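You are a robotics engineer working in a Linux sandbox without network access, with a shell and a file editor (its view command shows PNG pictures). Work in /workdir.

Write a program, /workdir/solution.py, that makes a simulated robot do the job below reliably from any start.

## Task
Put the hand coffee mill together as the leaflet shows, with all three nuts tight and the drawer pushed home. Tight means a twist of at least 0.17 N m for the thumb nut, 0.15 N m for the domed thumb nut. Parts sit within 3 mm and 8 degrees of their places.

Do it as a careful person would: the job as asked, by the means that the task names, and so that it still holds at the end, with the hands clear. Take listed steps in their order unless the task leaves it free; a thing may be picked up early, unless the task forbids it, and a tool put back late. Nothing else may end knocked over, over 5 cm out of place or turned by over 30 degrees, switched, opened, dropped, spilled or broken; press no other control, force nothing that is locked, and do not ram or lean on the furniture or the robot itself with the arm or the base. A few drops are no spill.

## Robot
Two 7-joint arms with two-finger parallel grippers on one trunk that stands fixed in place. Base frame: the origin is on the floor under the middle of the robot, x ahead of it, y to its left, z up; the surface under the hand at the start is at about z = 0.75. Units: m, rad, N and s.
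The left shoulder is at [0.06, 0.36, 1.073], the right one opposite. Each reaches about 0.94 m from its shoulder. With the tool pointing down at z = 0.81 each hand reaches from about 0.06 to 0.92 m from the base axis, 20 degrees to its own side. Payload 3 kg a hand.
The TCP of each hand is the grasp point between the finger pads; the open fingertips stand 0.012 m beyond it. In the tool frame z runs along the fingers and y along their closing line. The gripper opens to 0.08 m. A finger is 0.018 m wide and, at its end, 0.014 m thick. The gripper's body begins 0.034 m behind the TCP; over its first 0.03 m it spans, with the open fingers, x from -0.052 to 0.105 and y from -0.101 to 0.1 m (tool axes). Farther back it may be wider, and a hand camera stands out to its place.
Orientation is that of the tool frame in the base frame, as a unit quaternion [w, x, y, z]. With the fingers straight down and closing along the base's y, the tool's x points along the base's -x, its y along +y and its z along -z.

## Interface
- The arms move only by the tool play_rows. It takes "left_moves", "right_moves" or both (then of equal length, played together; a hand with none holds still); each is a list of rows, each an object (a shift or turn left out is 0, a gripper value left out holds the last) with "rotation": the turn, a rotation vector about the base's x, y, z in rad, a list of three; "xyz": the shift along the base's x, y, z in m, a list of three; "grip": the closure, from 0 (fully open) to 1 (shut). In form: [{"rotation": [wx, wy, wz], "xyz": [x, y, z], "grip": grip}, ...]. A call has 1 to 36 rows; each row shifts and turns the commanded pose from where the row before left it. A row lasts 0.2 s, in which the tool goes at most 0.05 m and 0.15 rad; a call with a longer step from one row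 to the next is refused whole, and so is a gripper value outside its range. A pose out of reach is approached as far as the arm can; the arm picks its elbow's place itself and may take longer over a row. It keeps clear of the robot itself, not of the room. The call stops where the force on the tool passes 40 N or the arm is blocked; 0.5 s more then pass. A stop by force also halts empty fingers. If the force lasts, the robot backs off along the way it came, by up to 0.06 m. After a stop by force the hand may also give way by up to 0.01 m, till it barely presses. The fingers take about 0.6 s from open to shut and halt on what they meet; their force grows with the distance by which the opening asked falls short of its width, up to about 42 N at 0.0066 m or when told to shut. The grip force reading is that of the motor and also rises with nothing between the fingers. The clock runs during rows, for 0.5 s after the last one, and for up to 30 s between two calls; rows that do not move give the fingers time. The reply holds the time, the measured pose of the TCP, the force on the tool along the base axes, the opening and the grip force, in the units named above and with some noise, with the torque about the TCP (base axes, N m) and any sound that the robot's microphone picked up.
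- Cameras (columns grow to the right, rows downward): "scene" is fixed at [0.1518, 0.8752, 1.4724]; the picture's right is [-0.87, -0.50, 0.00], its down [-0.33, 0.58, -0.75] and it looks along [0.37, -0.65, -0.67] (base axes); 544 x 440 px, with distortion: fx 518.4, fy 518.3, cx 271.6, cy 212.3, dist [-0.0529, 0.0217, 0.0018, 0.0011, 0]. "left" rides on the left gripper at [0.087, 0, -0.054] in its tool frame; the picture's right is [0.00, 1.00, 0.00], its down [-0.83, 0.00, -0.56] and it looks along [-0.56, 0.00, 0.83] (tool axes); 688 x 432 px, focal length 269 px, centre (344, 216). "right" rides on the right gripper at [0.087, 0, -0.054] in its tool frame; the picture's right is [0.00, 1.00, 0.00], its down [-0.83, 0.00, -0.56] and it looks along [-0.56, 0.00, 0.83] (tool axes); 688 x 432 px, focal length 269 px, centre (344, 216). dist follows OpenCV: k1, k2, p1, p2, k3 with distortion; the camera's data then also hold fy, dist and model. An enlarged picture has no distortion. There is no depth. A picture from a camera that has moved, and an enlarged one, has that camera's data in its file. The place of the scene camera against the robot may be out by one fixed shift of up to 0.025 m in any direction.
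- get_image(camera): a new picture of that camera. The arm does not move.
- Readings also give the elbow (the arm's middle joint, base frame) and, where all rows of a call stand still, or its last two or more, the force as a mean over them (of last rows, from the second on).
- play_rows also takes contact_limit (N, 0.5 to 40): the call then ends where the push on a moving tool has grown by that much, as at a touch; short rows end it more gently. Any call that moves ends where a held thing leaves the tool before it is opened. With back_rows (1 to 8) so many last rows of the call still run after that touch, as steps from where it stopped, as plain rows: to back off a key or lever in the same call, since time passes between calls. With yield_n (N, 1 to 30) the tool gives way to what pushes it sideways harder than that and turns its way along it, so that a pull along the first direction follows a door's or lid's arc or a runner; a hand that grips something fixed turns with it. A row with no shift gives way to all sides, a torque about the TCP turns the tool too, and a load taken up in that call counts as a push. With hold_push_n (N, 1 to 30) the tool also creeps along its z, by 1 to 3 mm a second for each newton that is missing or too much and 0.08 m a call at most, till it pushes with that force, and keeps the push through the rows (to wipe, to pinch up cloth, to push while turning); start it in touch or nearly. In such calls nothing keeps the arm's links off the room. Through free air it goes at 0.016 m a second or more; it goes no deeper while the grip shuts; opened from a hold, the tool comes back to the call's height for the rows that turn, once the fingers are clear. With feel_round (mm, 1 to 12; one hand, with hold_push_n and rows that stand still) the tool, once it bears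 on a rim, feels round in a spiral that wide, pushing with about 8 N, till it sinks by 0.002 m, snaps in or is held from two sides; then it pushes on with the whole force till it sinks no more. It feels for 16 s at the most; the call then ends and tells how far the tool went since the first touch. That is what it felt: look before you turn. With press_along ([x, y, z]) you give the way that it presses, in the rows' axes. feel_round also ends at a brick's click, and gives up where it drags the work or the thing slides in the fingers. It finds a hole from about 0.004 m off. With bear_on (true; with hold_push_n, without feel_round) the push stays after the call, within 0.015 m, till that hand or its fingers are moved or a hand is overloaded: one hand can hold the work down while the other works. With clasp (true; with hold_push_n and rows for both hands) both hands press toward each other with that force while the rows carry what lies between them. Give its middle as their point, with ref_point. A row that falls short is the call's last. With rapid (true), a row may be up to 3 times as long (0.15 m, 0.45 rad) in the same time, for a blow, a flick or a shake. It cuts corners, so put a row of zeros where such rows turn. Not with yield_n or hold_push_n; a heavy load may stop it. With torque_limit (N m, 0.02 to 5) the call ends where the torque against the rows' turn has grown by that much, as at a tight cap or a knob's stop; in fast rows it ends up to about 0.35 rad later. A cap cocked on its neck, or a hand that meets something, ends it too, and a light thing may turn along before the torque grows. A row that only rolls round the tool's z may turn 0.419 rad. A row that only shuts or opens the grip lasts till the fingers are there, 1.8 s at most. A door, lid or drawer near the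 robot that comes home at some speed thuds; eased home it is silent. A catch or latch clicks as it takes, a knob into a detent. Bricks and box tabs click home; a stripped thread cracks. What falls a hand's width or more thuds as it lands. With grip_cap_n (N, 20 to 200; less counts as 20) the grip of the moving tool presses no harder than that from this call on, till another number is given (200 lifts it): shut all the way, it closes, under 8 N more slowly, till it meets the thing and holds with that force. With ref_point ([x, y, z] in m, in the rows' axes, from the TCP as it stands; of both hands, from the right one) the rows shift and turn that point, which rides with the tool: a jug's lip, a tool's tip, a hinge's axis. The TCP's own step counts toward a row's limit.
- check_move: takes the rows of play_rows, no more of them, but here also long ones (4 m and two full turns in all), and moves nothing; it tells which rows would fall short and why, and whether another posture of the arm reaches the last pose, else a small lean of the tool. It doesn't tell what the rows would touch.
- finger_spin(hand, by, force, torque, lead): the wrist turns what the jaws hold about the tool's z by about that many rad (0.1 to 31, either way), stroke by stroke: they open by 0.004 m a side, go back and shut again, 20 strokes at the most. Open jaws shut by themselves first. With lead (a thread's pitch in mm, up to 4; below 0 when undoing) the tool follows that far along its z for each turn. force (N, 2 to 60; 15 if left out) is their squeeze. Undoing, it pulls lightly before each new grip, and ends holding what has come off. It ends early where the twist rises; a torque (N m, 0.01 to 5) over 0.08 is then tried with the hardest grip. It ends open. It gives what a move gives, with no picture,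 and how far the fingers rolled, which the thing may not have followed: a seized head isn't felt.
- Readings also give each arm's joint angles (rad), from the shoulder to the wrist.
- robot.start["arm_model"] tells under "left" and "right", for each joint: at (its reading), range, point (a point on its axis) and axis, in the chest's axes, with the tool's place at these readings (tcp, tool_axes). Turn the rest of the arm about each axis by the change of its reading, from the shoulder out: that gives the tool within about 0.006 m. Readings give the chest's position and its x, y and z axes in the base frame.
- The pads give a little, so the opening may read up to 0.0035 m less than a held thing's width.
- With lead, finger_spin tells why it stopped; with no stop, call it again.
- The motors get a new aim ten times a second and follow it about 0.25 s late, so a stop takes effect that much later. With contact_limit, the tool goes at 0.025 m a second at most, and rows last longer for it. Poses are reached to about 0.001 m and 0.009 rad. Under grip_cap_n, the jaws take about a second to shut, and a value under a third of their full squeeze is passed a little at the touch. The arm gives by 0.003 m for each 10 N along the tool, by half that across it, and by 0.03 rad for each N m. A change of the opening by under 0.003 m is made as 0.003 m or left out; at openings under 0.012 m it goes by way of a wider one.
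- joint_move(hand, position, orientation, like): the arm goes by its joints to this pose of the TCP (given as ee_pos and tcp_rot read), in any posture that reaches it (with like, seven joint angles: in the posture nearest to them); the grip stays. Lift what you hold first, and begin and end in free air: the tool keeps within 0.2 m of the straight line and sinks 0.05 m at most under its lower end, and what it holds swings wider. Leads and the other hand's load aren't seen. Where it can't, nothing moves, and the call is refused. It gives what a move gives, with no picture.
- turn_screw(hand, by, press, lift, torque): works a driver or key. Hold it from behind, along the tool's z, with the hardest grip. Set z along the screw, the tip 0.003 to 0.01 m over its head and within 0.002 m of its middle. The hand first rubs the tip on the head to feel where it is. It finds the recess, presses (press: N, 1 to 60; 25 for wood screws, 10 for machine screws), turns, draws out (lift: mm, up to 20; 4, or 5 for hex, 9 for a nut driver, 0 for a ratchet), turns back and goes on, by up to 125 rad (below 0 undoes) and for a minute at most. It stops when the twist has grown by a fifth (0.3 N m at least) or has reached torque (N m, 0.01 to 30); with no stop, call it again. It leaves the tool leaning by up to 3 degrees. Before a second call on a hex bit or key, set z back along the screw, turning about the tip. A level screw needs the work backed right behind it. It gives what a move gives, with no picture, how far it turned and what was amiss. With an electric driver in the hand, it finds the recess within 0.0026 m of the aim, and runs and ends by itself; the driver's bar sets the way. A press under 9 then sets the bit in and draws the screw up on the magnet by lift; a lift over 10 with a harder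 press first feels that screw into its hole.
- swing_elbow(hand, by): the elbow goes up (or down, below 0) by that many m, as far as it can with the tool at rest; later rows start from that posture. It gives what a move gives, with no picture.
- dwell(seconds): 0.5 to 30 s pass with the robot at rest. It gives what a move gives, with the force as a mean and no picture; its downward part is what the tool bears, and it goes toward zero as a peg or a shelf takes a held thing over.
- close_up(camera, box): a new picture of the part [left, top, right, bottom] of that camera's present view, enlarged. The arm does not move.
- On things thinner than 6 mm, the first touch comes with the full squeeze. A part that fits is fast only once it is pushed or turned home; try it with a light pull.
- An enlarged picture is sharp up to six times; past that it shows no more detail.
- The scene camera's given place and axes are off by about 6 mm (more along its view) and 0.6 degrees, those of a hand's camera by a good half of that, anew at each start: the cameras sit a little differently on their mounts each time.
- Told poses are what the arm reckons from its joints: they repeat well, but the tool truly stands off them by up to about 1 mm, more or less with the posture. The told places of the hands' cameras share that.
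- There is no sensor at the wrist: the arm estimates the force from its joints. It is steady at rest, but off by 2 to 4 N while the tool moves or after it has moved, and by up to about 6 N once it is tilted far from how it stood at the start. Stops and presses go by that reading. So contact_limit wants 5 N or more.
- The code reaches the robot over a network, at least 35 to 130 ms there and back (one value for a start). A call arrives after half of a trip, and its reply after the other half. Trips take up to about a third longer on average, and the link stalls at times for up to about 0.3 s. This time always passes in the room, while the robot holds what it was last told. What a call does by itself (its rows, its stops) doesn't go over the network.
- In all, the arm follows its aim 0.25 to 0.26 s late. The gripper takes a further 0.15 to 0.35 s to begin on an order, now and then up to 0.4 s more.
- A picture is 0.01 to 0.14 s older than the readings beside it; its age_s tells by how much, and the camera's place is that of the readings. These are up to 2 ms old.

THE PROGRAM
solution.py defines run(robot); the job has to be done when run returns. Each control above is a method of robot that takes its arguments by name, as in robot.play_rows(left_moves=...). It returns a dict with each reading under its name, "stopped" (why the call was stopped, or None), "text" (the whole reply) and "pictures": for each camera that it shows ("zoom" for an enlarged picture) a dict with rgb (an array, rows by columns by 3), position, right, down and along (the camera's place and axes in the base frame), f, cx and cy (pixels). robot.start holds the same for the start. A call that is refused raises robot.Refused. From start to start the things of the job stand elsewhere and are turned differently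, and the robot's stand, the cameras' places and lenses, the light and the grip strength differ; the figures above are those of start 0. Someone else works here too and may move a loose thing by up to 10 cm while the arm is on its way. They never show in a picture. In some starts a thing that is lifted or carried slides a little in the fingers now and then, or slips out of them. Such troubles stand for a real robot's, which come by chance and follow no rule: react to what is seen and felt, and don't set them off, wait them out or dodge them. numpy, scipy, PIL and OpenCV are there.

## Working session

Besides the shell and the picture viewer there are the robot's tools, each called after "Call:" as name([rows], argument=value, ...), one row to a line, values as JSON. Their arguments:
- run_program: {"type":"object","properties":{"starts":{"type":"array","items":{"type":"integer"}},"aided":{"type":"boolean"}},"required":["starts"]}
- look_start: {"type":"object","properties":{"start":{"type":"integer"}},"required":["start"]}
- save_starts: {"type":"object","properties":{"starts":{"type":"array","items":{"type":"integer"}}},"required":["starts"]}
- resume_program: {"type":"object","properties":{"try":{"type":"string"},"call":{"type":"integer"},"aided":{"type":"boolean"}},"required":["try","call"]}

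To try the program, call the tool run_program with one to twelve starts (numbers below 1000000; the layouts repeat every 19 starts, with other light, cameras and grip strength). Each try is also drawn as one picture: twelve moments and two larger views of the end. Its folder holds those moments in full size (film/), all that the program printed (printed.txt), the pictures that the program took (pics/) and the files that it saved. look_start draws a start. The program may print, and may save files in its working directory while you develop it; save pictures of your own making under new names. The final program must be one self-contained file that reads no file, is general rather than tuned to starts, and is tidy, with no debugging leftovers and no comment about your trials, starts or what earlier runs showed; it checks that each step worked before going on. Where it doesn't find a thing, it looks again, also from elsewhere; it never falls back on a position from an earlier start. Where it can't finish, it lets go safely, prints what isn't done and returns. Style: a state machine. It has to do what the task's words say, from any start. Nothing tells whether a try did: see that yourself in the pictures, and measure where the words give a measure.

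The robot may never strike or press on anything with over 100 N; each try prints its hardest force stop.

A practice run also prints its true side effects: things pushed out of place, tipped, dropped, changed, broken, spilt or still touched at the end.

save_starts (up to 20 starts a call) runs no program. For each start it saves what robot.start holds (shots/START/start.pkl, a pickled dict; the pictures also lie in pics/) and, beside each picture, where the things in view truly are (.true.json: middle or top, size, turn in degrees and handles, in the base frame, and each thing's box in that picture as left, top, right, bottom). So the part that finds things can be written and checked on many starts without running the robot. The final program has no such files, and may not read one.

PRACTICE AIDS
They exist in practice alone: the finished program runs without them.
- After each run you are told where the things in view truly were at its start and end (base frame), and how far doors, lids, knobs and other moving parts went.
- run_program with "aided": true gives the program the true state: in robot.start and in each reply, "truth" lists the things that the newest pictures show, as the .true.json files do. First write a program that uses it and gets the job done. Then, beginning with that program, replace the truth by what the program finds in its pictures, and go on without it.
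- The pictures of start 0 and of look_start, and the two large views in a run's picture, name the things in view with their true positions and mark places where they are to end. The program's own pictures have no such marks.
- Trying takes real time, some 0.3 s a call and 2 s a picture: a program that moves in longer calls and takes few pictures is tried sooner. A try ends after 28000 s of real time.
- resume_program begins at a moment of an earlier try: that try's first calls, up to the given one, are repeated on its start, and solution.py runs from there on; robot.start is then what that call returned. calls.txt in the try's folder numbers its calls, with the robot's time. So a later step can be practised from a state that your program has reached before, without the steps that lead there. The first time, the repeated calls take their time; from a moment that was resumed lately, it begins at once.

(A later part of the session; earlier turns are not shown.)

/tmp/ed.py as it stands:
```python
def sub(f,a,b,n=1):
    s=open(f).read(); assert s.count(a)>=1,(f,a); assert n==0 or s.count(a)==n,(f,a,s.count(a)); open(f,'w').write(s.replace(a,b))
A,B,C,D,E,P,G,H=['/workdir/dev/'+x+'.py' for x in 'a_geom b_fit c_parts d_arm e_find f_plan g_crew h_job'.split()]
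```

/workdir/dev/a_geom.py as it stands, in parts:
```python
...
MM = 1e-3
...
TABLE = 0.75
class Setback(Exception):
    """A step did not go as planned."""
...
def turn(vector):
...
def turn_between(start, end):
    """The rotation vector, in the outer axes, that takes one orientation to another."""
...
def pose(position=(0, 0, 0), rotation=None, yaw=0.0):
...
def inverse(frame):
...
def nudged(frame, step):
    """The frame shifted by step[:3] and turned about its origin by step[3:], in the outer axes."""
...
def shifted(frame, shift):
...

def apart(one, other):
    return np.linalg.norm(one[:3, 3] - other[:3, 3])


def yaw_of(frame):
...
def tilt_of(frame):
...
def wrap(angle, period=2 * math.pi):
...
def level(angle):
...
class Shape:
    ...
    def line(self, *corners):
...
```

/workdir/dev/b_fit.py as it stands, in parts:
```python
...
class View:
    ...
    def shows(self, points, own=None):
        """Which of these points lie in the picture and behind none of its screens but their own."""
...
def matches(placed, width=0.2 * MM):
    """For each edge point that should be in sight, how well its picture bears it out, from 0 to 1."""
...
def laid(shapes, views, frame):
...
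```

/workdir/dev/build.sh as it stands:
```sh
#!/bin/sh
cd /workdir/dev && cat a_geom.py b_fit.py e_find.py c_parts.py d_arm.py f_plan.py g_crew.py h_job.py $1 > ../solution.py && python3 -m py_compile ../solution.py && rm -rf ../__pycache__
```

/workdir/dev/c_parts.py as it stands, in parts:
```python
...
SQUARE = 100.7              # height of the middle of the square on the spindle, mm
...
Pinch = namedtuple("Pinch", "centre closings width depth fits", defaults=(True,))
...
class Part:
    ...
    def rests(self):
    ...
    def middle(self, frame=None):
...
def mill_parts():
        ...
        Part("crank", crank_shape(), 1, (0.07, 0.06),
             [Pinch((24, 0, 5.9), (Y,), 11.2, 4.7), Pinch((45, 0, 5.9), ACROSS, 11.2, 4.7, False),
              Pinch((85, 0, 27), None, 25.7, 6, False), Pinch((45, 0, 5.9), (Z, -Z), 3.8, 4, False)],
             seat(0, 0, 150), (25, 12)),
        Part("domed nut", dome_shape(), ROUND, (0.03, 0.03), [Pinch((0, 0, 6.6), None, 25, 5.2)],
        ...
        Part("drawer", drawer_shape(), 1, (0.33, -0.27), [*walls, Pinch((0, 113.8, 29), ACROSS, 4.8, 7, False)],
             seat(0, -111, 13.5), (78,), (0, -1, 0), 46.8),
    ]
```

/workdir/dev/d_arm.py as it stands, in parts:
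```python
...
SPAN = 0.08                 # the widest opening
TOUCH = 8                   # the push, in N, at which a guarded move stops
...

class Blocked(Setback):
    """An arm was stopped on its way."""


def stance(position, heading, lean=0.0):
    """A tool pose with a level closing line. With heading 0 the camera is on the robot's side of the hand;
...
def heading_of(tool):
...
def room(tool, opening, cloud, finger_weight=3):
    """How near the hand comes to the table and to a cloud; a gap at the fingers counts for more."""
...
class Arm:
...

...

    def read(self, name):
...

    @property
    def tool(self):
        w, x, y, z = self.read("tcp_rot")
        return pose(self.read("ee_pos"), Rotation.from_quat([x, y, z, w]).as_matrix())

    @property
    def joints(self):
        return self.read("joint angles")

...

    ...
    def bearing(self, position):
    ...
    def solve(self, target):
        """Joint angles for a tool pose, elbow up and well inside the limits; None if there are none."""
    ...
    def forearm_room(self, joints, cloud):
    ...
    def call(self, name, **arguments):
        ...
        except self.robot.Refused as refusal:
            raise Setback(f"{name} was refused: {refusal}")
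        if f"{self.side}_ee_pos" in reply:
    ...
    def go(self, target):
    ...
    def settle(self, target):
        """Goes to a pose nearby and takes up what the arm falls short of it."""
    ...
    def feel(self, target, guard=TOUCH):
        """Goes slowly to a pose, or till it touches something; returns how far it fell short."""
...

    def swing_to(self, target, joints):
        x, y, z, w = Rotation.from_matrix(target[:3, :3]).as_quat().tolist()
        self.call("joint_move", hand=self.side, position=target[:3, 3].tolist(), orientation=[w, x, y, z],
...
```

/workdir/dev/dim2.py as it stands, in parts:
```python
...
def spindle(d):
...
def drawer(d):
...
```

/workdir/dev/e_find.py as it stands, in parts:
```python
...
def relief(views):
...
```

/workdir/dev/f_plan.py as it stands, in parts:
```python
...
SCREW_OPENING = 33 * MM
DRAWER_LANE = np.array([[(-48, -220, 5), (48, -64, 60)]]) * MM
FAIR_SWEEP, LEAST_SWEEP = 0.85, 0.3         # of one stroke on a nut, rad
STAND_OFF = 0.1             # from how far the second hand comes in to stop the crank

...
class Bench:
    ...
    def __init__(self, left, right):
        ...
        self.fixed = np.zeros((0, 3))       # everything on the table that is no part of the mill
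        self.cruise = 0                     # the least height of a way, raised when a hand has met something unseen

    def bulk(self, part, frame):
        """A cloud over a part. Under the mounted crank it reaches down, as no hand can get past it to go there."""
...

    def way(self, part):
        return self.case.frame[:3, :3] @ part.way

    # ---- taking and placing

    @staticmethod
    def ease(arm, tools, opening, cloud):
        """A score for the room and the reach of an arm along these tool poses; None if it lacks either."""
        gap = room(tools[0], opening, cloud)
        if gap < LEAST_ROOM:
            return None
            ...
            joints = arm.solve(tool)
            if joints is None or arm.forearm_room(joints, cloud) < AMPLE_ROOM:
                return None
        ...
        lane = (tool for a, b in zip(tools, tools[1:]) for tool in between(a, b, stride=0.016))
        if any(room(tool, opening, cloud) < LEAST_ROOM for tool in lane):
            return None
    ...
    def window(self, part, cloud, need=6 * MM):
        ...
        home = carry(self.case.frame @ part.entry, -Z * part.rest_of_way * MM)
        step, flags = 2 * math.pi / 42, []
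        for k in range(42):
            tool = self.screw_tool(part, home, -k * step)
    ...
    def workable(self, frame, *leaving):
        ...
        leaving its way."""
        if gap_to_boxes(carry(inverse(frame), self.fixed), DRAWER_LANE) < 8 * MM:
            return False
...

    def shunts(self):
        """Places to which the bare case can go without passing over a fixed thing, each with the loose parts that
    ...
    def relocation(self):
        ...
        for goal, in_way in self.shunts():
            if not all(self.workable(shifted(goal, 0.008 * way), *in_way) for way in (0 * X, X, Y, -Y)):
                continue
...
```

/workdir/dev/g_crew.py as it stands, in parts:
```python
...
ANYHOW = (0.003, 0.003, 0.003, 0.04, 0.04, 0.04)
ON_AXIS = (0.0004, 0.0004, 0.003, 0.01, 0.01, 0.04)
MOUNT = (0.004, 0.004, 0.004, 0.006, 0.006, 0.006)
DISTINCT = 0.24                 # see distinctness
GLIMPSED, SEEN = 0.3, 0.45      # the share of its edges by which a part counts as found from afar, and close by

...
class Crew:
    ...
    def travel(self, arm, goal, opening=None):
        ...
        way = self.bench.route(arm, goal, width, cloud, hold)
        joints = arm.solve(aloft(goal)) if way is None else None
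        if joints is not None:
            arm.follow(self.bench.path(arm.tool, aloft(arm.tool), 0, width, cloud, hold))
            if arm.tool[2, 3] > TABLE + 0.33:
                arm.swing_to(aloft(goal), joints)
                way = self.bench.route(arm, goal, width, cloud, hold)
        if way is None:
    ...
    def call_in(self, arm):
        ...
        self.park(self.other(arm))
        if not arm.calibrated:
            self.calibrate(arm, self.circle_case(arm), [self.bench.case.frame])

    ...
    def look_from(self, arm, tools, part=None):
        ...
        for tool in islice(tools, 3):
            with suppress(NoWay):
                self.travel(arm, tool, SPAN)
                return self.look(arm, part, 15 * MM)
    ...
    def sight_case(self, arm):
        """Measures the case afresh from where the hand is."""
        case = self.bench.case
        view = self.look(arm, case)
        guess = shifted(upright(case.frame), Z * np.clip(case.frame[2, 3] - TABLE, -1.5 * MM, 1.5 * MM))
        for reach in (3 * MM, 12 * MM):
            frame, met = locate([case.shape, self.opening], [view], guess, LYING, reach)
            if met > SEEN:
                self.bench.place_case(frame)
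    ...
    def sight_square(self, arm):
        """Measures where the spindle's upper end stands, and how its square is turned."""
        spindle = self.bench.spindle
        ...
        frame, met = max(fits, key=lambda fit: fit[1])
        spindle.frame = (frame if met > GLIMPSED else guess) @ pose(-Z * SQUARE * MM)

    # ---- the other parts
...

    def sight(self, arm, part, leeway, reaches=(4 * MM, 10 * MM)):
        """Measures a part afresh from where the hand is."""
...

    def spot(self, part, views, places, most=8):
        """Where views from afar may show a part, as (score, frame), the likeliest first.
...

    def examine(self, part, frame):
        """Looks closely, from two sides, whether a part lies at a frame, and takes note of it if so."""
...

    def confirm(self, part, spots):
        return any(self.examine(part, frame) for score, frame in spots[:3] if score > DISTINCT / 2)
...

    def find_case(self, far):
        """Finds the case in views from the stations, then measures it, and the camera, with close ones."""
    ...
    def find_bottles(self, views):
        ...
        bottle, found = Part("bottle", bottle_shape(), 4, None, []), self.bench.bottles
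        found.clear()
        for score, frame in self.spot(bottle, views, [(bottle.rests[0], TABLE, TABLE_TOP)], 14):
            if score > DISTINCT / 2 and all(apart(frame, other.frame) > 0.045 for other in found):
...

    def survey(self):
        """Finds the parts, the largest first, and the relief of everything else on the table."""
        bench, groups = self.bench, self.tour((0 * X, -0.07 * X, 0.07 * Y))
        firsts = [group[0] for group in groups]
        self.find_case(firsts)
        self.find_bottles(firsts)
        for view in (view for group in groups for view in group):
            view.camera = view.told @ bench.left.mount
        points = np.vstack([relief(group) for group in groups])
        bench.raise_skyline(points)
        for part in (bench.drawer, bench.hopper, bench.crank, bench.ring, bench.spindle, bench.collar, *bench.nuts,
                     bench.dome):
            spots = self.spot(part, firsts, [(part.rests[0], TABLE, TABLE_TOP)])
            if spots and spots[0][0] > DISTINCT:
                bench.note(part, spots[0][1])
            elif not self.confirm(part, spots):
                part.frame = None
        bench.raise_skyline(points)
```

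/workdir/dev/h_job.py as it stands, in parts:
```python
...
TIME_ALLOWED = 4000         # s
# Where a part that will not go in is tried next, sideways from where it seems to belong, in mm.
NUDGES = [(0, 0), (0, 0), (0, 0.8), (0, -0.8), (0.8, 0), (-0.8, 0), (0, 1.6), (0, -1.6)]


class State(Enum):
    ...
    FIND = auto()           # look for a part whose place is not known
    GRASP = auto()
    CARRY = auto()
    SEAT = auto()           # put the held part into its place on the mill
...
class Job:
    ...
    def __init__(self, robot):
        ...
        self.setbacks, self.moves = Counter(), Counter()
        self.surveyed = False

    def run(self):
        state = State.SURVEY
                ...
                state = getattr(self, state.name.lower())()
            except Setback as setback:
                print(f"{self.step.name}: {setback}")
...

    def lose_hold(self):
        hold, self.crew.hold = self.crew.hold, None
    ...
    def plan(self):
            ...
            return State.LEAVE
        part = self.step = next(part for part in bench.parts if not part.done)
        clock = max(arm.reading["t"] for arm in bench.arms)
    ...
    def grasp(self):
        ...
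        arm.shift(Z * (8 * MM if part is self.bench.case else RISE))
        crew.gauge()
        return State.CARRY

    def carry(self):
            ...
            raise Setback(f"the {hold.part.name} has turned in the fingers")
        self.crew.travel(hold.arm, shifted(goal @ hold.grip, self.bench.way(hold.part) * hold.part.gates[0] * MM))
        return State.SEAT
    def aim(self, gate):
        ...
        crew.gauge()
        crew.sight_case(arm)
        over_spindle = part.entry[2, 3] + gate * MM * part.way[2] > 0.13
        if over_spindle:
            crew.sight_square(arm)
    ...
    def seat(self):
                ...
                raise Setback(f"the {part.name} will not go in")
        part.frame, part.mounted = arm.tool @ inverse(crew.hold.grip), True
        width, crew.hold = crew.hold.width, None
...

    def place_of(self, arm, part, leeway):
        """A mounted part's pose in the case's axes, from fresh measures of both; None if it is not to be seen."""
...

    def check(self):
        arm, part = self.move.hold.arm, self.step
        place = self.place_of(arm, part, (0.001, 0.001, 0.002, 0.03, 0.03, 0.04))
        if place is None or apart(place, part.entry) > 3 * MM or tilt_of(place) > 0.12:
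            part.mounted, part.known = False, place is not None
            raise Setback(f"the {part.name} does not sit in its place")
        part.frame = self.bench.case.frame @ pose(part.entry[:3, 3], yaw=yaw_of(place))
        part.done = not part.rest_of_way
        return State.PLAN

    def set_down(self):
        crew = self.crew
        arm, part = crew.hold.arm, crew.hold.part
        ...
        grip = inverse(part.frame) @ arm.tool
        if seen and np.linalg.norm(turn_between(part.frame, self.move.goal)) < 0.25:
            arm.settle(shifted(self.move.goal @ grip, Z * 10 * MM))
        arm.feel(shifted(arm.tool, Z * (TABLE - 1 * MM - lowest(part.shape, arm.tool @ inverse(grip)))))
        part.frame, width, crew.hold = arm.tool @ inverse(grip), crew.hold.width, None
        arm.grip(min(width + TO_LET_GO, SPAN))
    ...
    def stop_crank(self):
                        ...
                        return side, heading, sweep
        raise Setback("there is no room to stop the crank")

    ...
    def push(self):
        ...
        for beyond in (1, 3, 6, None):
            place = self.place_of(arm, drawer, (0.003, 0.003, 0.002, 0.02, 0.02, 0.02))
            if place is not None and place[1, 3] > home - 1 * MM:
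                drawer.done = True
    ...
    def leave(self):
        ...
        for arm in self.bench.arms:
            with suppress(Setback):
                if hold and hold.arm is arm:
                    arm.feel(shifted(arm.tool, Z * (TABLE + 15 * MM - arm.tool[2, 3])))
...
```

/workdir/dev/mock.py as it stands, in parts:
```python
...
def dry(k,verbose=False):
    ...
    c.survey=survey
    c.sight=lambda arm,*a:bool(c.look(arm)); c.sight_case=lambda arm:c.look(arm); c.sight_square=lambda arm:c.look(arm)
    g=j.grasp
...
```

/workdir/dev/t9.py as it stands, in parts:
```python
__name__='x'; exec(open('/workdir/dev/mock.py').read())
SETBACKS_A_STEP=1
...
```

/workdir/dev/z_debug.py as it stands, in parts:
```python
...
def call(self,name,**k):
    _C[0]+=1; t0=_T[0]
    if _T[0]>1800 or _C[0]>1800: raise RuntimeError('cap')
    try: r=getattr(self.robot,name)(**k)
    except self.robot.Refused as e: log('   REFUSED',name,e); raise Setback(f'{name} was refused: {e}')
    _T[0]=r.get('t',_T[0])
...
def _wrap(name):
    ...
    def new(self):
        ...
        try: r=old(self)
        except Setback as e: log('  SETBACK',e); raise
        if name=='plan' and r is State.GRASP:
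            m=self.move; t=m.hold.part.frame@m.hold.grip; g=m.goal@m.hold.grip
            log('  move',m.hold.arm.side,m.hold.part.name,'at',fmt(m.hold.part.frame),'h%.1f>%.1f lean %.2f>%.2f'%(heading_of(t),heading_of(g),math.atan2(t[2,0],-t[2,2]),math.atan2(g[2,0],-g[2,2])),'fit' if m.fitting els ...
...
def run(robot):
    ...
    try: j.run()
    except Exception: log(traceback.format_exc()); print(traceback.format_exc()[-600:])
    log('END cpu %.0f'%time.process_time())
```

```bash
cd /workdir; cp -r dev /tmp/dev_bak_023; cat > /tmp/e1.py <<'EOF'
exec(open('/tmp/ed.py').read())
# parts
sub(C,"""[Pinch((24, 0, 5.9), (Y,), 11.2, 4.7), Pinch""","""[Pinch((0, 0, 5), (Y,), 20.9, 3.8), Pinch""")
sub(C,"seat(0, 0, 150), (25, 12))","seat(0, 0, 150), (33,))")
sub(C,"seat(0, -111, 13.5), (78,)","seat(0, -111, 13.5), (93,)")
sub(C,"""    @property
    def cloud(self):
        return carry(self.frame""","""    @property
    def slack(self):
        \"\"\"How far short of its entry it may come to rest, as a nut does on the start of its thread.\"\"\"
        return (2 + 0.3 * self.rest_of_way) * MM

    @property
    def cloud(self):
        return carry(self.frame""")
# poses
sub(A,"""def apart(one""","""def pivoted(frame, point, vector):
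    \"\"\"The frame turned about a point.\"\"\"
    return pose(point, turn(vector)) @ shifted(frame, -point)


def apart(one""")
# arm
sub(D,"""    def swing_to(self""","""    def wriggle(self, target, way):
        \"\"\"Presses along a way and feels round till the load sinks in; returns how far it then is from a pose.\"\"\"
        self.call("play_rows", **{f"{self.side}_moves": [{}, {}]}, hold_push_n=TOUCH, feel_round=3, press_along=way.tolist())
        return (target[:3, 3] - self.tool[:3, 3]) @ way

    def swing_to(self""")
sub(D,'''class Blocked(Setback):''','''class Refused(Setback):
    """The robot would not take a call."""


class Blocked(Setback):''')
sub(D,'raise Setback(f"{name} was refused','raise Refused(f"{name} was refused')
sub('dev/z_debug.py',"raise Setback(f'{name} was refused","raise Refused(f'{name} was refused")
sub('dev/z_debug.py',"raise RuntimeError('cap')","raise KeyboardInterrupt('cap')")
sub('dev/z_debug.py',"        except Setback as e: log('  SETBACK',e); raise\n","        except Setback as e: log('  SETBACK',e); raise\n        except Exception: log('  SETBACK ERROR',traceback.format_exc()); raise\n")
sub('dev/z_debug.py',"    except Exception: log(traceback.format_exc()); print","    except BaseException: log(traceback.format_exc()); print")
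# planning
sub(P,"(-48, -220, 5)","(-48, -234, 5)")
sub(P,"""STAND_OFF = 0.1 ""","""# How the case may wander on the table while the nuts are tightened.
DRIFTS = [np.r_[6 * MM * shift, 0.07 * side * Z] for shift, side in ((X, 1), (-Y, 1), (Y, -1), (-X, -1))]
STAND_OFF = 0.1 """)
sub(P,"""met something unseen
""","""met something unseen
        self.caution = 1                    # scales the margins, lowered when they leave no way
""")
sub(P,"""    def way(self, part):
        return self.case.frame[:3, :3] @ part.way
""","""    def nearest_entry(self, part):
        return min(self.entries(part), key=lambda entry: np.linalg.norm(turn_between(part.frame, entry)))

    def way(self, part):
        return self.case.frame[:3, :3] @ part.way

    def admit(self, part):
        \"\"\"Counts a part as mounted if it was seen at its entry or on its way home from there, and tells whether so.\"\"\"
        place = inverse(self.case.frame) @ part.frame
        off, way = place[:3, 3] - part.entry[:3, 3], np.array(part.way)
        part.mounted = bool(part.known and np.linalg.norm(np.cross(off, way)) < 3 * MM and tilt_of(place) < 0.2
                            and -(part.rest_of_way + 3) * MM < off @ way < part.slack + 1 * MM)
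        if part.mounted:
            part.done = not part.rest_of_way
            position = part.entry[:3, 3] + way * (0 if part.done else off @ way)
            part.frame = self.case.frame @ pose(position, yaw=yaw_of(place))
        return part.mounted
""")
sub(P,"""    @staticmethod
    def ease(arm, tools, opening, cloud):""","""    def ease(self, arm, tools, opening, cloud):""")
sub(P,"if gap < LEAST_ROOM:","if gap < self.caution * LEAST_ROOM:")
sub(P,"arm.forearm_room(joints, cloud) < AMPLE_ROOM:","arm.forearm_room(joints, cloud) < self.caution * AMPLE_ROOM:")
sub(P,"if any(room(tool, opening, cloud) < LEAST_ROOM for","if any(room(tool, opening, cloud) < self.caution * LEAST_ROOM for")
sub(P,"        step, flags = 2 * math.pi / 42, []\n","        step, flags, need = 2 * math.pi / 42, [], self.caution * need\n")
sub(P,"""    def shunts(self):""","""    def roomy(self, frame, margin, *leaving):
        \"\"\"Whether the case's place stays workable however the case may wander, with this margin.\"\"\"
        return all(self.workable(nudged(frame, margin * drift), *leaving) for drift in (np.zeros(6), *DRIFTS))

    def shunts(self):""")
sub(P,"if not all(self.workable(shifted(goal, 0.008 * way), *in_way) for way in (0 * X, X, Y, -Y)):","if not self.roomy(goal, 1.3, *in_way):")
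sub(P,"DRAWER_LANE) < 8 * MM:","DRAWER_LANE) < 4 * MM:")
# crew
sub(G,"""GLIMPSED, SEEN = 0.3, 0.45      # the share of its edges by which a part counts as found from afar, and close by""",
"""SEEN, PLAIN = 0.45, 0.62        # the share of its edges by which a part counts as found, and as found beyond doubt""")
sub(G,"""        joints = arm.solve(aloft(goal)) if way is None else None
        if joints is not None:
            arm.follow(self.bench.path(arm.tool, aloft(arm.tool), 0, width, cloud, hold))
            if arm.tool[2, 3] > TABLE + 0.33:
                arm.swing_to(aloft(goal), joints)
                way""","""        if way is None and arm.solve(aloft(goal)) is not None:
            arm.follow(self.bench.path(arm.tool, aloft(arm.tool), 0, width, cloud, hold))
            if arm.tool[2, 3] > TABLE + 0.33:
                try:
                    arm.swing_to(aloft(goal))
                except Refused:
                    arm.swing_to(stance(arm.tool[:3, 3], arm.bearing(arm.tool[:3, 3])))
                    arm.swing_to(aloft(goal))
                way""")
sub(D,"""    def swing_to(self, target, joints):
""","""    def swing_to(self, target):
        joints = self.solve(target)
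        if joints is None:
            raise Refused("the pose is out of reach")
""")
sub(G,"""            with suppress(NoWay):
                self.travel(arm, tool, SPAN)""","""            with suppress(NoWay, Refused):
                self.travel(arm, tool, SPAN)""")
sub(G,'''        """Measures the case afresh from where the hand is."""
        case = self.bench.case
        view = self.look(arm, case)
        guess = shifted(upright(case.frame), Z * np.clip(case.frame[2, 3] - TABLE, -1.5 * MM, 1.5 * MM))
        for reach in (3 * MM, 12 * MM):
            frame, met = locate([case.shape, self.opening], [view], guess, LYING, reach)
''','''        """Measures the case afresh from where the hand is, unless the hand's load hides it."""
        case, shapes = self.bench.case, [self.bench.case.shape, self.opening]
        view = self.look(arm, case)
        guess = shifted(upright(case.frame), Z * np.clip(case.frame[2, 3] - TABLE, -1.5 * MM, 1.5 * MM))
        if self.hold and len(matches(laid(shapes, [view], guess))) < 80:
            return
        for reach in (3 * MM, 12 * MM):
            frame, met = locate(shapes, [view], guess, LYING, reach)
''')
sub(G,'''        """Measures where the spindle's upper end stands, and how its square is turned."""''',
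'''        """Measures where the spindle's upper end stands and, if its square is in plain sight, how that is turned;
        tells whether it is."""''')
sub(G,'''        spindle.frame = (frame if met > GLIMPSED else guess) @ pose(-Z * SQUARE * MM)
''','''        plain = met > PLAIN and view.shows(carry(frame, list(product(*self.square.boxes[0].T)))).mean() > 0.7
        if met > SEEN:
            spindle.frame = pose(frame[:3, 3] - Z * SQUARE * MM, yaw=yaw_of(frame if plain else guess))
        return plain
''')
a=open(G).read(); i=a.index("    def sight(self, arm, part"); k=a.index("    def spot(self")
a=a[:i]+'''    def sight(self, arm, part, leeway, reaches=(4 * MM, 10 * MM), grip=None):
        """Measures a part afresh from where the hand is. Given a grip, it may have swung about the closing line."""
        view, guesses, best = self.look(arm, part), [part.frame], SEEN
        if grip is not None:
            tool = part.frame @ grip
            guesses += [pivoted(part.frame, tool[:3, 3], tool[:3, 1] * angle) for angle in (0.12, -0.12, 0.27, -0.27)]
        for reach, guess in product(reaches, guesses):
            frame, met = self.fit(part, [view], guess, np.array(leeway) * reach / reaches[0], reach)
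            if met > best:
                part.frame, best = frame, met
            if met > PLAIN:
                break
        return best > SEEN

    def gauge(self):
        """Measures how the held part sits between the fingers, and tells whether it could."""
        arm, part = self.hold.arm, self.hold.part
        seen = self.sight(arm, part, ANYHOW, grip=self.hold.grip)
        self.hold = self.hold._replace(grip=inverse(part.frame) @ arm.tool)
        return seen

'''+a[k:]
i=a.index("    def examine(self"); k=a.index("    def confirm(self")
a=a[:i]+'''    def make_out(self, part, views, guess):
        """The pose near a guess that close views bear out best, and how well; the part may lie in another way."""
        def best_of(frames):
            return max((self.fit(part, views, frame, ROUGHLY, 8 * MM) for frame in frames), key=lambda fit: fit[1])

        frame, met = best_of([guess])
        if met < PLAIN:
            area = part.middle(guess)[:2] + [[-0.024], [0.024]]
            rivals = self.spot(part, views, [(rest, lowest(part.shape, guess), area) for rest in part.rests], 5)
            frame, met = best_of([frame, *(one for _, one in rivals)])
        for _ in range(2):
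            if met < PLAIN:
                axes = [*frame[:3, :3].T, *-frame[:3, :3].T]
                frame, met = best_of([frame, *(pivoted(frame, part.middle(frame), 0.25 * axis) for axis in axes)])
        return frame, met

    def examine(self, part, frame):
        """Looks closely, from two sides, whether a part lies at a frame, and takes note of it if so."""
        target, radius = part.middle(frame), np.ptp(part.shape.bounds, axis=0).max() / 2
        part.frame = frame
        for arm in self.bench.arms:
            headings = arm.bearing(target) + np.array([0.7, -0.9]) * -arm.handed
            stands = [list(islice(self.bench.viewpoints(arm, target, radius, one, (0, 0.3)), 3)) for one in headings]
            if all(stands):
                self.call_in(arm)
                views = [view for view in (self.look_from(arm, tools, part) for tools in stands) if view]
                if views:
                    frame, met = self.make_out(part, views, frame)
                    if met * tint_factor(part, views, frame, arm.white) > SEEN:
                        self.bench.note(part, frame)
                    break
        return part.known

'''+a[k:]
i=a.index("    def find_case(self"); k=a.index("        if not arm.calibrated:\n            self.calibrate(arm, far")
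a=a[:i]+'''    def search_mill(self, part):
        """Looks for a part on the mill, if that is where it was last."""
        entry = self.bench.nearest_entry(part)
        return np.linalg.norm((part.frame - entry)[:2, 3]) < 0.025 and self.examine(part, entry)

    def find_case(self, far):
        """Finds the case in views from the stations, then measures it, and the camera, with close ones."""
        arm, case = self.bench.left, self.bench.case
        mill = [part for part in self.bench.parts if part.mounted]
        for part in (case, *mill):
            part.known = False
        spots = self.spot(case, far, [(case.rests[0], TABLE, TABLE_TOP)], 5)
        for part in mill:
            part.known = True
'''+a[k:]
i=a.index("    def survey(self")
a=a[:i]+'''    def survey(self):
        """Finds the parts, the largest first, and the relief of everything else on the table."""
        bench, groups = self.bench, self.tour((0 * X, -0.07 * X, 0.07 * Y))
        firsts = [group[0] for group in groups]
        self.find_case(firsts)
        for view in (view for group in groups for view in group):
            view.camera = view.told @ bench.left.mount
        points = np.vstack([relief(group) for group in groups])
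        bench.bottles.clear()
        bench.raise_skyline(points)
        wanted = [part for part in (bench.drawer, bench.hopper, bench.crank, bench.ring, bench.spindle, bench.collar,
                                    *bench.nuts, bench.dome) if not part.known]
        for part in wanted:
            spots, part.frame = self.spot(part, firsts, [(part.rests[0], TABLE, TABLE_TOP)]), None
            if spots and spots[0][0] > DISTINCT:
                bench.note(part, spots[0][1])
        self.find_bottles(firsts)
        bench.raise_skyline(points)
        for part in wanted:
            if not (part.known or self.confirm(part, self.spot(part, firsts, [(part.rests[0], TABLE, TABLE_TOP)]))):
                part.frame = None
        bench.raise_skyline(points)
'''
open(G,'w').write(a)
sub(G,"        found.clear()\n","")
sub(G,"ON_AXIS = ","ROUGHLY = (0.006, 0.006, 0.003, 0.12, 0.12, 0.2)\nON_AXIS = ")
# job
sub(H,'''# Where a part that will not go in is tried next, sideways from where it seems to belong, in mm.
NUDGES = [(0, 0), (0, 0), (0, 0.8), (0, -0.8), (0.8, 0), (-0.8, 0), (0, 1.6), (0, -1.6)]
''','''

class NoRoom(Setback):
    """The margins leave a hand no way to do its work."""
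''')
sub(H,"    GRASP = auto()\n","    MEASURE = auto()        # see how the spindle's square is turned\n    GRASP = auto()\n")
sub(H,"        self.surveyed = False\n\n","        self.surveyed = self.measured = False\n\n")
a=open(H).read(); i=a.index("            except Setback as setback:"); k=a.index("    def lose_hold")
a=a[:i]+'''            except Exception as trouble:
                state = self.take_note(trouble)

    def take_note(self, trouble):
        """Books a setback; after every few, the whole table is looked over afresh."""
        print(f"{self.step.name}: {trouble}")
        self.setbacks[self.step] += 1
        if self.setbacks[self.step] % 4 == 0:
            self.surveyed = False
        if isinstance(trouble, Dropped):
            self.lose_hold()
        if isinstance(trouble, NoRoom):
            self.bench.caution /= 2
        return State.RECOVER if self.setbacks[self.step] < SETBACKS_A_STEP + 4 else State.LEAVE

'''+a[k:]
i=a.index("        part = self.step = next("); k=a.index("    # ---- taking and placing")
a=a[:i]+'''        if self.step.done:
            self.step, bench.caution = next(part for part in bench.parts if not part.done), 1
        part, clock = self.step, max(arm.reading["t"] for arm in bench.arms)
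        if self.setbacks[part] >= SETBACKS_A_STEP or self.moves[part] >= MOVES_A_STEP or clock > TIME_ALLOWED:
            return State.LEAVE
        if not self.surveyed:
            return State.SURVEY
        if self.missing():
            return State.FIND
        if part.mounted:
            return State.PUSH if part is bench.drawer else State.TIGHTEN
        if part is bench.crank and not self.measured:
            return State.MEASURE
        self.moves[part] += 1
        if part is bench.case:
            self.move = None if self.moves[part] > 8 or bench.roomy(part.frame, 1 / self.moves[part]) else bench.relocation()
            part.done = self.move is None
            return State.PLAN if part.done else State.GRASP
        self.move = next(filter(None, bench.moves(part)), None)
        if self.move is None:
            part.known, part.spoilt = False, ()
            raise NoRoom("no hand can get at it")
        return State.GRASP

    def find(self):
        crew, part = self.crew, self.missing()
        if part is self.bench.case:
            crew.find_case([view for view, in crew.tour([0 * X])])
            return State.PLAN
        if part.frame is None or not (part is self.step and crew.search_mill(part) or crew.search_near(part)):
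            step = 0.05 * level(2.4 * self.setbacks[self.step])
            if not crew.search(part, [view for view, in crew.tour([step])], TABLE_TOP):
                part.frame = None
                raise Setback(f"the {part.name} is nowhere to be seen")
        if part is self.step:
            self.bench.admit(part)
        return State.PLAN

    def measure(self):
        crew, bench, arm = self.crew, self.bench, self.bench.left
        crew.call_in(arm)
        square = carry(bench.spindle.frame, Z * SQUARE * MM)
        for tool in islice(bench.viewpoints(arm, square, 0.01, heading_of(arm.tool), (0,)), 0, None, 3):
            with suppress(NoWay):
                crew.travel(arm, tool)
                crew.sight_case(arm)
                self.measured = crew.sight_square(arm)
            if self.measured:
                return State.PLAN
        raise Setback("the spindle's square is not to be seen")

'''+a[k:]
i=a.index("        self.crew.travel(hold.arm, shifted(goal @ hold.grip, self.bench.way"); k=a.index("        part.frame, part.mounted = arm.tool @ inverse(crew.hold.grip), True")
a=a[:i]+'''        way = self.bench.way(hold.part)
        lookout = Z * HOVER * (1 - way[2])      # a part that goes in sideways would hide the case
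        self.crew.travel(hold.arm, shifted(goal @ hold.grip, way * hold.part.gates[0] * MM + lookout))
        return State.SEAT

    def aim(self, gate):
        """The tool pose that puts the held part at its entry, from fresh measures of both."""
        crew, bench = self.crew, self.bench
        arm, part = crew.hold.arm, crew.hold.part
        self.check_hold()
        crew.sight_case(arm)
        over_spindle = part.entry[2, 3] + gate * part.way[2] > 0.13
        if over_spindle:
            crew.sight_square(arm)
        entry = bench.nearest_entry(part)
        if np.linalg.norm(turn_between(part.frame, entry)) > 0.85:
            raise Setback(f"the {part.name} has turned in the fingers")
        if over_spindle:
            entry[:2, 3] = bench.spindle.frame[:2, 3]
        return entry @ crew.hold.grip

    def advance(self, gate, end):
        """Takes the held part from one distance before its entry to a lesser one, or else back; tells which."""
        arm, part = self.crew.hold.arm, self.crew.hold.part
        tool, way = self.aim(gate), self.bench.way(part)
        if apart(arm.tool, shifted(tool, way * gate)) > 3 * MM:
            arm.go(shifted(tool, way * gate))
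            tool = self.aim(gate)
        arm.settle(shifted(tool, way * gate))
        goal, allowed = shifted(tool, way * end), 2 * MM if end > 0 else part.slack - end
        if arm.feel(goal) < allowed or arm.wriggle(goal, -way) < allowed:
            return True
        arm.go(shifted(tool, way * gate))
        return False

    def seat(self):
        crew = self.crew
        arm, part = crew.hold.arm, crew.hold.part
        way, stops = self.bench.way(part), np.array([*part.gates, -1]) * MM
        self.ways_out[arm], self.measured = arm.tool, False
        for gate, end in zip(stops, stops[1:]):
            if not any(self.advance(gate, end) for _ in range(3)):
                raise Setback(f"the {part.name} will not go in")
'''+a[k:]
i=a.index("    def place_of(self"); k=a.index("        if seen and np.linalg.norm(")
a=a[:i]+'''    def check(self):
        hold, part = self.move.hold, self.step
        self.crew.sight_case(hold.arm)
        part.known = self.crew.sight(hold.arm, part, (0.001, 0.001, 0.002, 0.03, 0.03, 0.04), grip=hold.grip)
        if not self.bench.admit(part):
            raise Setback(f"the {part.name} does not sit in its place")
        return State.PLAN

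    def set_down(self):
        crew, seen = self.crew, self.crew.gauge()
        arm, part, grip, width = crew.hold
'''+a[k:]
open(H,'w').write(a)
sub(H,"part.frame, width, crew.hold = arm.tool @ inverse(grip), crew.hold.width, None","part.frame, crew.hold = arm.tool @ inverse(grip), None")
sub(H,"""        crew.gauge()
        return State.CARRY
""","""        self.check_hold()
        return State.CARRY

    def check_hold(self):
        if not self.crew.gauge():
            raise Setback(f"the {self.crew.hold.part.name} does not sit in the fingers as it should")
""")
sub(H,"""            place = self.place_of(arm, drawer, (0.003, 0.003, 0.002, 0.02, 0.02, 0.02))
            if place is not None and place[1, 3] > home - 1 * MM:""","""            crew.sight_case(arm)
            seen = crew.sight(arm, drawer, (0.003, 0.003, 0.002, 0.02, 0.02, 0.02))
            if seen and (inverse(bench.case.frame) @ drawer.frame)[1, 3] > home - 1 * MM:""")
sub(H,'raise Setback("there is no room','raise NoRoom("there is no room',3)
sub(H,"            with suppress(Setback):\n                if hold and","            with suppress(Exception):\n                if hold and")
sub('dev/mock.py',"c.sight=lambda arm,*a:","c.sight=lambda arm,*a,**k:")
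sub('dev/mock.py',"c.sight_square=lambda arm:c.look(arm)","c.sight_square=lambda arm:bool(c.look(arm))")
EOF
python3 /tmp/e1.py && sh dev/build.sh z_debug.py && (export OMP_NUM_THREADS=1; python3 dev/t9.py 0 1 2 3 4 5 6 7 8 9 > /tmp/d1.txt 2>&1 & python3 dev/t9.py 10 11 12 13 14 15 16 17 18 > /tmp/d2.txt 2>&1; wait; cat /tmp/d1.txt /tmp/d2.txt | grep -v "put together" | cut -c1-200)
```

```text
    case : left case [622.0 269.0 750.0] yaw -2.0 -> [592.0 269.0 750.0] yaw -2.0
    ring burr : left ring burr [444.0 287.0 750.0] yaw -62.0 -> [420.0 520.0 750.0] yaw -62.0
    hopper : left domed nut [756.0 195.0 750.0] yaw 28.0 -> [460.0 540.0 750.0] yaw 28.0
== 0: 797 s, 192 calls, 132 pics, 1 jm, 7 se, cpu 44 {'views left': 4, ('things', 'ring burr', 'SEAT', 'left'): 1, ('things', 'domed nut', 'TIGHTEN', 'left'): 0, 'views right': 4}
    case : left case [762.0 296.0 750.0] yaw -173.0 -> [732.0 296.0 750.0] yaw -158.0
== 1: 744 s, 160 calls, 112 pics, 1 jm, 5 se, cpu 27 {'views left': 4, ('things', 'ring burr', 'SEAT', 'left'): 1, ('things', 'domed nut', 'TIGHTEN', 'left'): 0}
    drawer : right drawer [812.4 -92.6 750.0] yaw -55.0 -> [463.4 -45.6 750.0] yaw -55.0
== 2: 845 s, 177 calls, 116 pics, 5 jm, 7 se, cpu 20 {'views left': 4, ('things', 'ring burr', 'SEAT', 'left'): 1, ('things', 'domed nut', 'TIGHTEN', 'left'): 0, 'views right': 4}
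    case : left case [664.0 262.0 750.0] yaw -85.0 -> [634.0 232.0 750.0] yaw -55.0
    crank : left crank [723.8 108.6 750.0] yaw -95.0 -> [683.8 43.6 750.0] yaw -95.0
== 3: 837 s, 185 calls, 130 pics, 4 jm, 3 se, cpu 55 {'views left': 4, ('things', 'ring burr', 'SEAT', 'left'): 1, ('things', 'domed nut', 'TIGHTEN', 'left'): 0, 'views right': 4}
    case : left case [695.0 293.0 750.0] yaw 57.0 -> [665.0 263.0 750.0] yaw -3.0
    crank : left crank [627.9 32.7 750.0] yaw 99.0 -> [664.3 -0.9 750.0] yaw 69.0
== 4: 795 s, 180 calls, 128 pics, 2 jm, 3 se, cpu 36 {'views left': 4, ('things', 'ring burr', 'SEAT', 'left'): 1, ('things', 'domed nut', 'TIGHTEN', 'left'): 0, 'views right': 4}
    case : left case [617.0 328.0 750.0] yaw 152.0 -> [587.0 328.0 750.0] yaw -178.0
    crank : left crank [614.4 -48.4 750.0] yaw 22.0 -> [339.4 -56.4 750.0] yaw 22.0
== 5: 781 s, 170 calls, 116 pics, 1 jm, 4 se, cpu 30 {'views left': 4, ('things', 'ring burr', 'SEAT', 'left'): 1, ('arm', 'domed nut', 'TIGHTEN', 'left'): 14, ('things', 'domed nut', 'TIGHTEN', 'left
    case : left case [637.0 263.0 750.0] yaw 174.0 -> [637.0 263.0 750.0] yaw -171.0
    drawer : left drawer [318.5 141.7 750.0] yaw -57.0 -> [404.3 122.5 750.0] yaw 33.0
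== 6: 768 s, 169 calls, 118 pics, 0 jm, 4 se, cpu 34 {'views left': 4, ('things', 'ring burr', 'SEAT', 'left'): 1, ('things', 'domed nut', 'TIGHTEN', 'left'): 0}
    case : left second thumb nut [532.0 359.0 750.0] yaw 137.0 -> [380.0 100.0 750.0] yaw 137.0
    case : left case [664.0 305.0 750.0] yaw -91.0 -> [574.0 305.0 750.0] yaw -46.0
    crank : left crank [559.5 148.4 750.0] yaw 14.0 -> [337.5 169.4 750.0] yaw 14.0
== 7: 874 s, 195 calls, 134 pics, 3 jm, 4 se, cpu 103 {'views left': 4, ('things', 'ring burr', 'SEAT', 'left'): 1, ('things', 'domed nut', 'TIGHTEN', 'left'): 0, 'views right': 4}
    case : left case [653.0 280.0 750.0] yaw -175.0 -> [623.0 280.0 750.0] yaw -160.0
    spindle : left domed nut [528.0 368.0 750.0] yaw -127.0 -> [380.0 -60.0 750.0] yaw -127.0
    drawer : left drawer [537.3 6.7 750.0] yaw -49.0 -> [436.1 51.5 750.0] yaw -79.0
== 8: 838 s, 185 calls, 122 pics, 1 jm, 5 se, cpu 40 {'views left': 4, ('things', 'ring burr', 'SEAT', 'left'): 1, ('things', 'crank', 'SEAT', 'left'): 1, ('things', 'domed nut', 'TIGHTEN', 'left'): 0
    case : left case [723.0 198.0 750.0] yaw 180.0 -> [693.0 228.0 750.0] yaw -150.0
== 9: 827 s, 156 calls, 112 pics, 1 jm, 1 se, cpu 37 {'views left': 4, ('things', 'ring burr', 'SEAT', 'left'): 1, ('arm', 'domed nut', 'TIGHTEN', 'left'): 15, ('things', 'domed nut', 'TIGHTEN', 'left
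    case : left case [477.0 320.0 750.0] yaw 66.0 -> [477.0 320.0 750.0] yaw 21.0
    crank : left crank [614.8 214.4 750.0] yaw -64.0 -> [500.8 619.3 750.0] yaw -64.0
== 10: 827 s, 178 calls, 128 pics, 1 jm, 3 se, cpu 37 {'views left': 4, ('things', 'ring burr', 'SEAT', 'left'): 1, ('things', 'domed nut', 'TIGHTEN', 'left'): 0, 'views right': 4}
    drawer : left drawer [563.0 -54.5 750.0] yaw -28.0 -> [439.0 -99.5 750.0] yaw -28.0
== 11: 811 s, 173 calls, 128 pics, 1 jm, 6 se, cpu 22 {'views left': 4, ('things', 'ring burr', 'SEAT', 'left'): 1, ('arm', 'domed nut', 'TIGHTEN', 'left'): 14, ('things', 'domed nut', 'TIGHTEN', 'lef
    case : left case [674.0 265.0 750.0] yaw -91.0 -> [674.0 295.0 750.0] yaw -16.0
    crank : left crank [605.6 148.6 750.0] yaw -174.0 -> [483.5 144.6 750.0] yaw -174.0
== 12: 794 s, 181 calls, 128 pics, 1 jm, 6 se, cpu 43 {'views left': 4, ('things', 'ring burr', 'SEAT', 'left'): 1, ('things', 'domed nut', 'TIGHTEN', 'left'): 0, 'views right': 4}
    case : left case [662.0 209.0 750.0] yaw -88.0 -> [662.0 209.0 750.0] yaw -58.0
== 13: 873 s, 171 calls, 126 pics, 2 jm, 5 se, cpu 34 {'views left': 4, ('things', 'ring burr', 'SEAT', 'left'): 1, 'views right': 4, ('things', 'domed nut', 'TIGHTEN', 'left'): 0}
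    case : left case [663.0 360.0 750.0] yaw -90.0 -> [693.0 360.0 750.0] yaw -135.0
    crank : left crank [752.3 200.7 750.0] yaw 165.0 -> [482.3 431.3 750.0] yaw -165.0
== 14: 866 s, 170 calls, 116 pics, 0 jm, 5 se, cpu 44 {'views left': 4, ('things', 'ring burr', 'SEAT', 'left'): 1, ('things', 'domed nut', 'TIGHTEN', 'left'): 0}
    case : left case [500.0 75.0 750.0] yaw 10.0 -> [500.0 75.0 750.0] yaw -35.0
    drawer : left drawer [760.8 58.8 750.0] yaw -156.0 -> [655.5 224.7 750.0] yaw -96.0
== 15: 791 s, 186 calls, 130 pics, 2 jm, 8 se, cpu 33 {'views left': 4, ('things', 'ring burr', 'SEAT', 'left'): 1, ('things', 'crank', 'SEAT', 'left'): 1, ('things', 'domed nut', 'TIGHTEN', 'left'): 
    case : left case [653.0 303.0 750.0] yaw 76.0 -> [623.0 303.0 750.0] yaw 1.0
    crank : left crank [489.3 301.6 750.0] yaw 109.0 -> [391.6 397.0 750.0] yaw 79.0
== 16: 806 s, 180 calls, 128 pics, 1 jm, 6 se, cpu 41 {'views left': 4, ('things', 'ring burr', 'SEAT', 'left'): 1, ('things', 'domed nut', 'TIGHTEN', 'left'): 0, 'views right': 4}
    case : left case [660.0 402.0 750.0] yaw -85.0 -> [600.0 372.0 750.0] yaw -55.0
== 17: 824 s, 170 calls, 126 pics, 2 jm, 2 se, cpu 36 {'views left': 4, ('things', 'ring burr', 'SEAT', 'left'): 1, ('things', 'domed nut', 'TIGHTEN', 'left'): 0, 'views right': 4}
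    case : left case [696.0 193.0 750.0] yaw 180.0 -> [696.0 193.0 750.0] yaw -165.0
    crank : right crank [798.8 -5.7 750.0] yaw -61.0 -> [438.8 158.3 750.0] yaw -61.0
    drawer : left drawer [581.8 -48.9 750.0] yaw -48.0 -> [506.8 -49.9 750.0] yaw -48.0
== 18: 845 s, 191 calls, 126 pics, 1 jm, 8 se, cpu 48 {'views left': 4, ('things', 'ring burr', 'SEAT', 'left'): 1, 'views right': 4, ('things', 'domed nut', 'TIGHTEN', 'left'): 0}
```

```bash
cd /workdir; grep -h "examine" runs/023_start{49,50,54,52}/log.txt | cut -c1-150; cat > /tmp/a.py <<'EOF'
exec(open('/workdir/dev/t22.py').read())
for s,nm in ((49,'drawer'),(50,'drawer'),(54,'drawer'),(52,'crank')):
    d='runs/023_start%d'%s; L=open(d+'/log.txt').read().split('\n'); k=0
    for i,l in enumerate(L):
        if 'examine '+nm in l and k<(3 if s==52 else 1):
            k+=1; n=int(re.search(r' c(\d+)',l)[1]); st=max(x for x in (int(f[-6:-3]) for f in glob.glob(d+'/st[0-9][0-9][0-9].pk')) if x<n)
            c,b=load(d,st); p=getattr(b,nm); p.known=False
            V=[c.screened(view(d,m,b.left)) for m in shots(d,0,n)[-2:]]
            # guesses: the far spots
            sp=next(x for x in L[i::-1] if 'spot '+nm in x); m=re.findall(r'\[(\S+) (\S+) (\S+)\] y(\S+) t(\S+)',sp)[k-1]; pos=np.array(m[:3],float)*MM
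            g=min((pose(yaw=y)@r.frame for r in p.rests for y in np.radians(np.arange(0,360,.5))),key=lambda f:abs(wrap(yaw_of(f)-math.radians(float(m[3]))))+abs(tilt_of(f)-math.radians(float(m[4]))))
            g=pose(pos,g[:3,:3]); t0=time.time(); f,met=c.make_out(p,V,g); print(s,n,fmt(g),'->',fmt(f),'%.2f'%met,'%.1fs'%(time.time()-t0))
            overlay(V[0],p.shape,f,'/tmp/o%d_%d.png'%(s,k))
EOF
OMP_NUM_THREADS=1 python3 /tmp/a.py; python3 dev/mont.py /tmp/m.png 3 0.55 /tmp/o[45]?_?.png
```

```text
1012.7 c616    fit d173 examine drawer met 0.50 d [-1.8  0.  -0.7] [ 0.3  0.1 -0.6] [395.0 -50.0 791.0] y167.8 t177.4
1035.9 c624    fit d174 examine drawer met 0.48 d [-1.4  0.1 -0.2] [ 0.3  0.  -0.4] [395.7 -50.0 791.3] y168.2 t177.4
1059.0 c632    fit d175 examine drawer met 0.49 d [-1.6  0.2 -0.6] [ 0.4  0.  -0.6] [395.2 -50.0 791.0] y167.8 t177.4
1082.0 c640    fit d176 examine drawer met 0.50 d [-1.8  0.3 -0.4] [ 0.4  0.1 -0.7] [395.2 -49.9 791.0] y167.8 t177.4
 722.0 c448    fit d103 examine crank met 0.74 d [ 0.1 -0.6  0.1] [0.1 0.  0. ] [463.8 74.9 750.0] y83.7 t0.1
1188.0 c760    fit d202 examine drawer met 0.66 d [-0.2 -0.6 -4.3] [-0.4 -2.5  0.2] rel [31.4 -162.0 36.4] y126.5 t179.7
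1210.2 c768    fit d203 examine drawer met 0.67 d [ 0.1 -0.2 -4.3] [-0.2 -2.5 -0. ] rel [31.3 -162.0 36.8] y126.5 t179.4
1232.9 c776    fit d204 examine drawer met 0.67 d [ 0.1 -0.3 -4.6] [-0.2 -2.5 -0.1] rel [31.3 -162.0 36.6] y126.5 t179.5
1121.3 c716    fit d202 examine drawer met 0.47 d [-0.3  0.7  0.9] [-0.   0.4  0.5] [461.0 197.1 791.1] y-68.7 t177.4
1132.8 c722    fit d203 examine drawer met 0.50 d [-0.2  0.3  0.3] [ 0.   0.3 -0. ] [460.8 197.3 791.2] y-68.7 t177.3
1144.3 c728    fit d204 examine drawer met 0.50 d [-0.4  1.8 -0.1] [-0.5  0.3  0.9] [460.4 198.8 790.8] y-67.8 t177.5
1155.9 c734    fit d205 examine drawer met 0.48 d [-0.3  0.4  0.3] [-0.1  0.4  0. ] [460.8 197.4 791.2] y-68.6 t177.4
1167.4 c740    fit d206 examine drawer met 0.50 d [0.1 0.2 0.6] [ 0.1  0.3 -0.1] [461.1 197.2 791.4] y-68.7 t177.3
1178.9 c746    fit d207 examine drawer met 0.48 d [0.3 0.2 0.2] [ 0.   0.3 -0. ] [461.1 197.1 791.2] y-68.7 t177.3
 703.0 c441    fit d116 examine crank met 0.37 d [ 1.5  0.5 -0.1] [ 1.6  0.3 -2.3] rel [-92.0 -46.5 0.2] y-124.3 t1.6
 709.9 c445    fit d117 examine crank met 0.42 d [0.5 0.1 1.2] [-2.5 -4.   1.1] rel [-92.2 -47.2 13.6] y-123.0 t164.7
 716.9 c449    fit d118 examine crank met 0.39 d [ 0.3 -0.4 -3.8] [-5.9 -1.6  0.4] rel [-89.6 -49.3 10.3] y-122.9 t140.9
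 769.9 c465    fit d119 examine crank met 0.36 d [ 2.2  1.2 -0.4] [ 1.8  0.5 -4.7] rel [-92.0 -46.4 0.5] y-124.3 t1.8
 776.8 c469    fit d120 examine crank met 0.35 d [-4.  -1.5 -1.5] [ 1.1 -2.3  4.2] [802.2 575.8 760.2] y-82.7 t66.8
 833.5 c487    fit d121 examine crank met 0.35 d [ 2.1  0.9 -0.9] [ 0.9  0.5 -2.9] rel [-92.2 -46.6 -0.2] y-124.2 t1.0
 842.3 c492    fit d122 examine crank met 0.27 d [0.9 0.5 1.1] [-6.3 -0.7 -0.4] rel [141.9 105.4 11.0] y119.2 t90.6
 895.6 c508    fit d123 examine crank met 0.34 d [-0.1 -1.3  0.6] [ 0.2  0.9 -0.2] [828.2 258.3 759.4] y91.4 t89.1
 902.8 c512    fit d124 examine crank met 0.28 d [1.3 1.4 0.4] [-5.7 -2.1  0.5] rel [143.3 104.4 10.3] y120.0 t92.0
 910.6 c516    fit d125 examine crank met 0.28 d [-2.7 -2.9  0.5] [-1.2  5.8 -5.6] rel [172.0 40.7 11.5] y113.5 t84.2
 967.7 c532    fit d126 examine crank met 0.23 d [-1.1  0.4 -2.3] [ 1.  -2.3 -0.2] [463.9 664.5 759.7] y-90.9 t92.3
 974.4 c536    fit d127 examine crank met 0.31 d [-3.   1.  -0.4] [ 0.9 -3.5  3.5] [801.3 702.2 759.8] y-82.9 t65.6
 982.0 c540    fit d128 examine crank met 0.25 d [-1.1  0.6  0.5] [ 0.9 -1.7 -1.6] [463.9 653.2 762.0] y-92.1 t91.6
1043.5 c558    fit d129 examine crank met 0.29 d [0.7 1.  2.3] [ 0.2 -0.4 -3.2] rel [-93.3 -46.9 3.8] y-121.4 t0.4
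1050.2 c562    fit d130 examine crank met 0.35 d [-0.2 -0.3  0.2] [2.1 0.5 0.9] [827.9 252.0 760.6] y92.5 t89.6
1057.0 c566    fit d131 examine crank met 0.27 d [-0.5  0.4  0.6] [ 2.8 -1.5  4.1] rel [133.4 119.6 12.5] y124.0 t91.7
49 616 [396.8 -50.0 791.7] yaw 168.5 tilt 177.04 -> [396.4 -50.1 749.6] yaw -11.5 tilt 0.38 0.67 1.8s
50 760 [546.7 132.8 790.4] yaw 79.0 tilt 177.04 -> [546.4 132.2 786.0] yaw 79.1 tilt 179.74 0.66 0.1s
54 716 [461.3 196.5 790.2] yaw -69.0 tilt 177.04 -> [461.1 197.1 786.0] yaw -68.6 tilt 179.83 0.77 0.1s
52 441 [549.4 365.2 750.1] yaw -149.5 tilt 0.00 -> [549.4 367.6 763.3] yaw -150.5 tilt 150.15 0.66 2.3s
52 445 [549.8 365.1 762.2] yaw -150.5 tilt 162.98 -> [549.5 367.5 763.2] yaw -150.5 tilt 150.10 0.67 2.4s
52 449 [551.4 362.6 764.0] yaw -149.3 tilt 135.60 -> [549.4 367.5 763.6] yaw -150.5 tilt 150.30 0.67 2.4s
```

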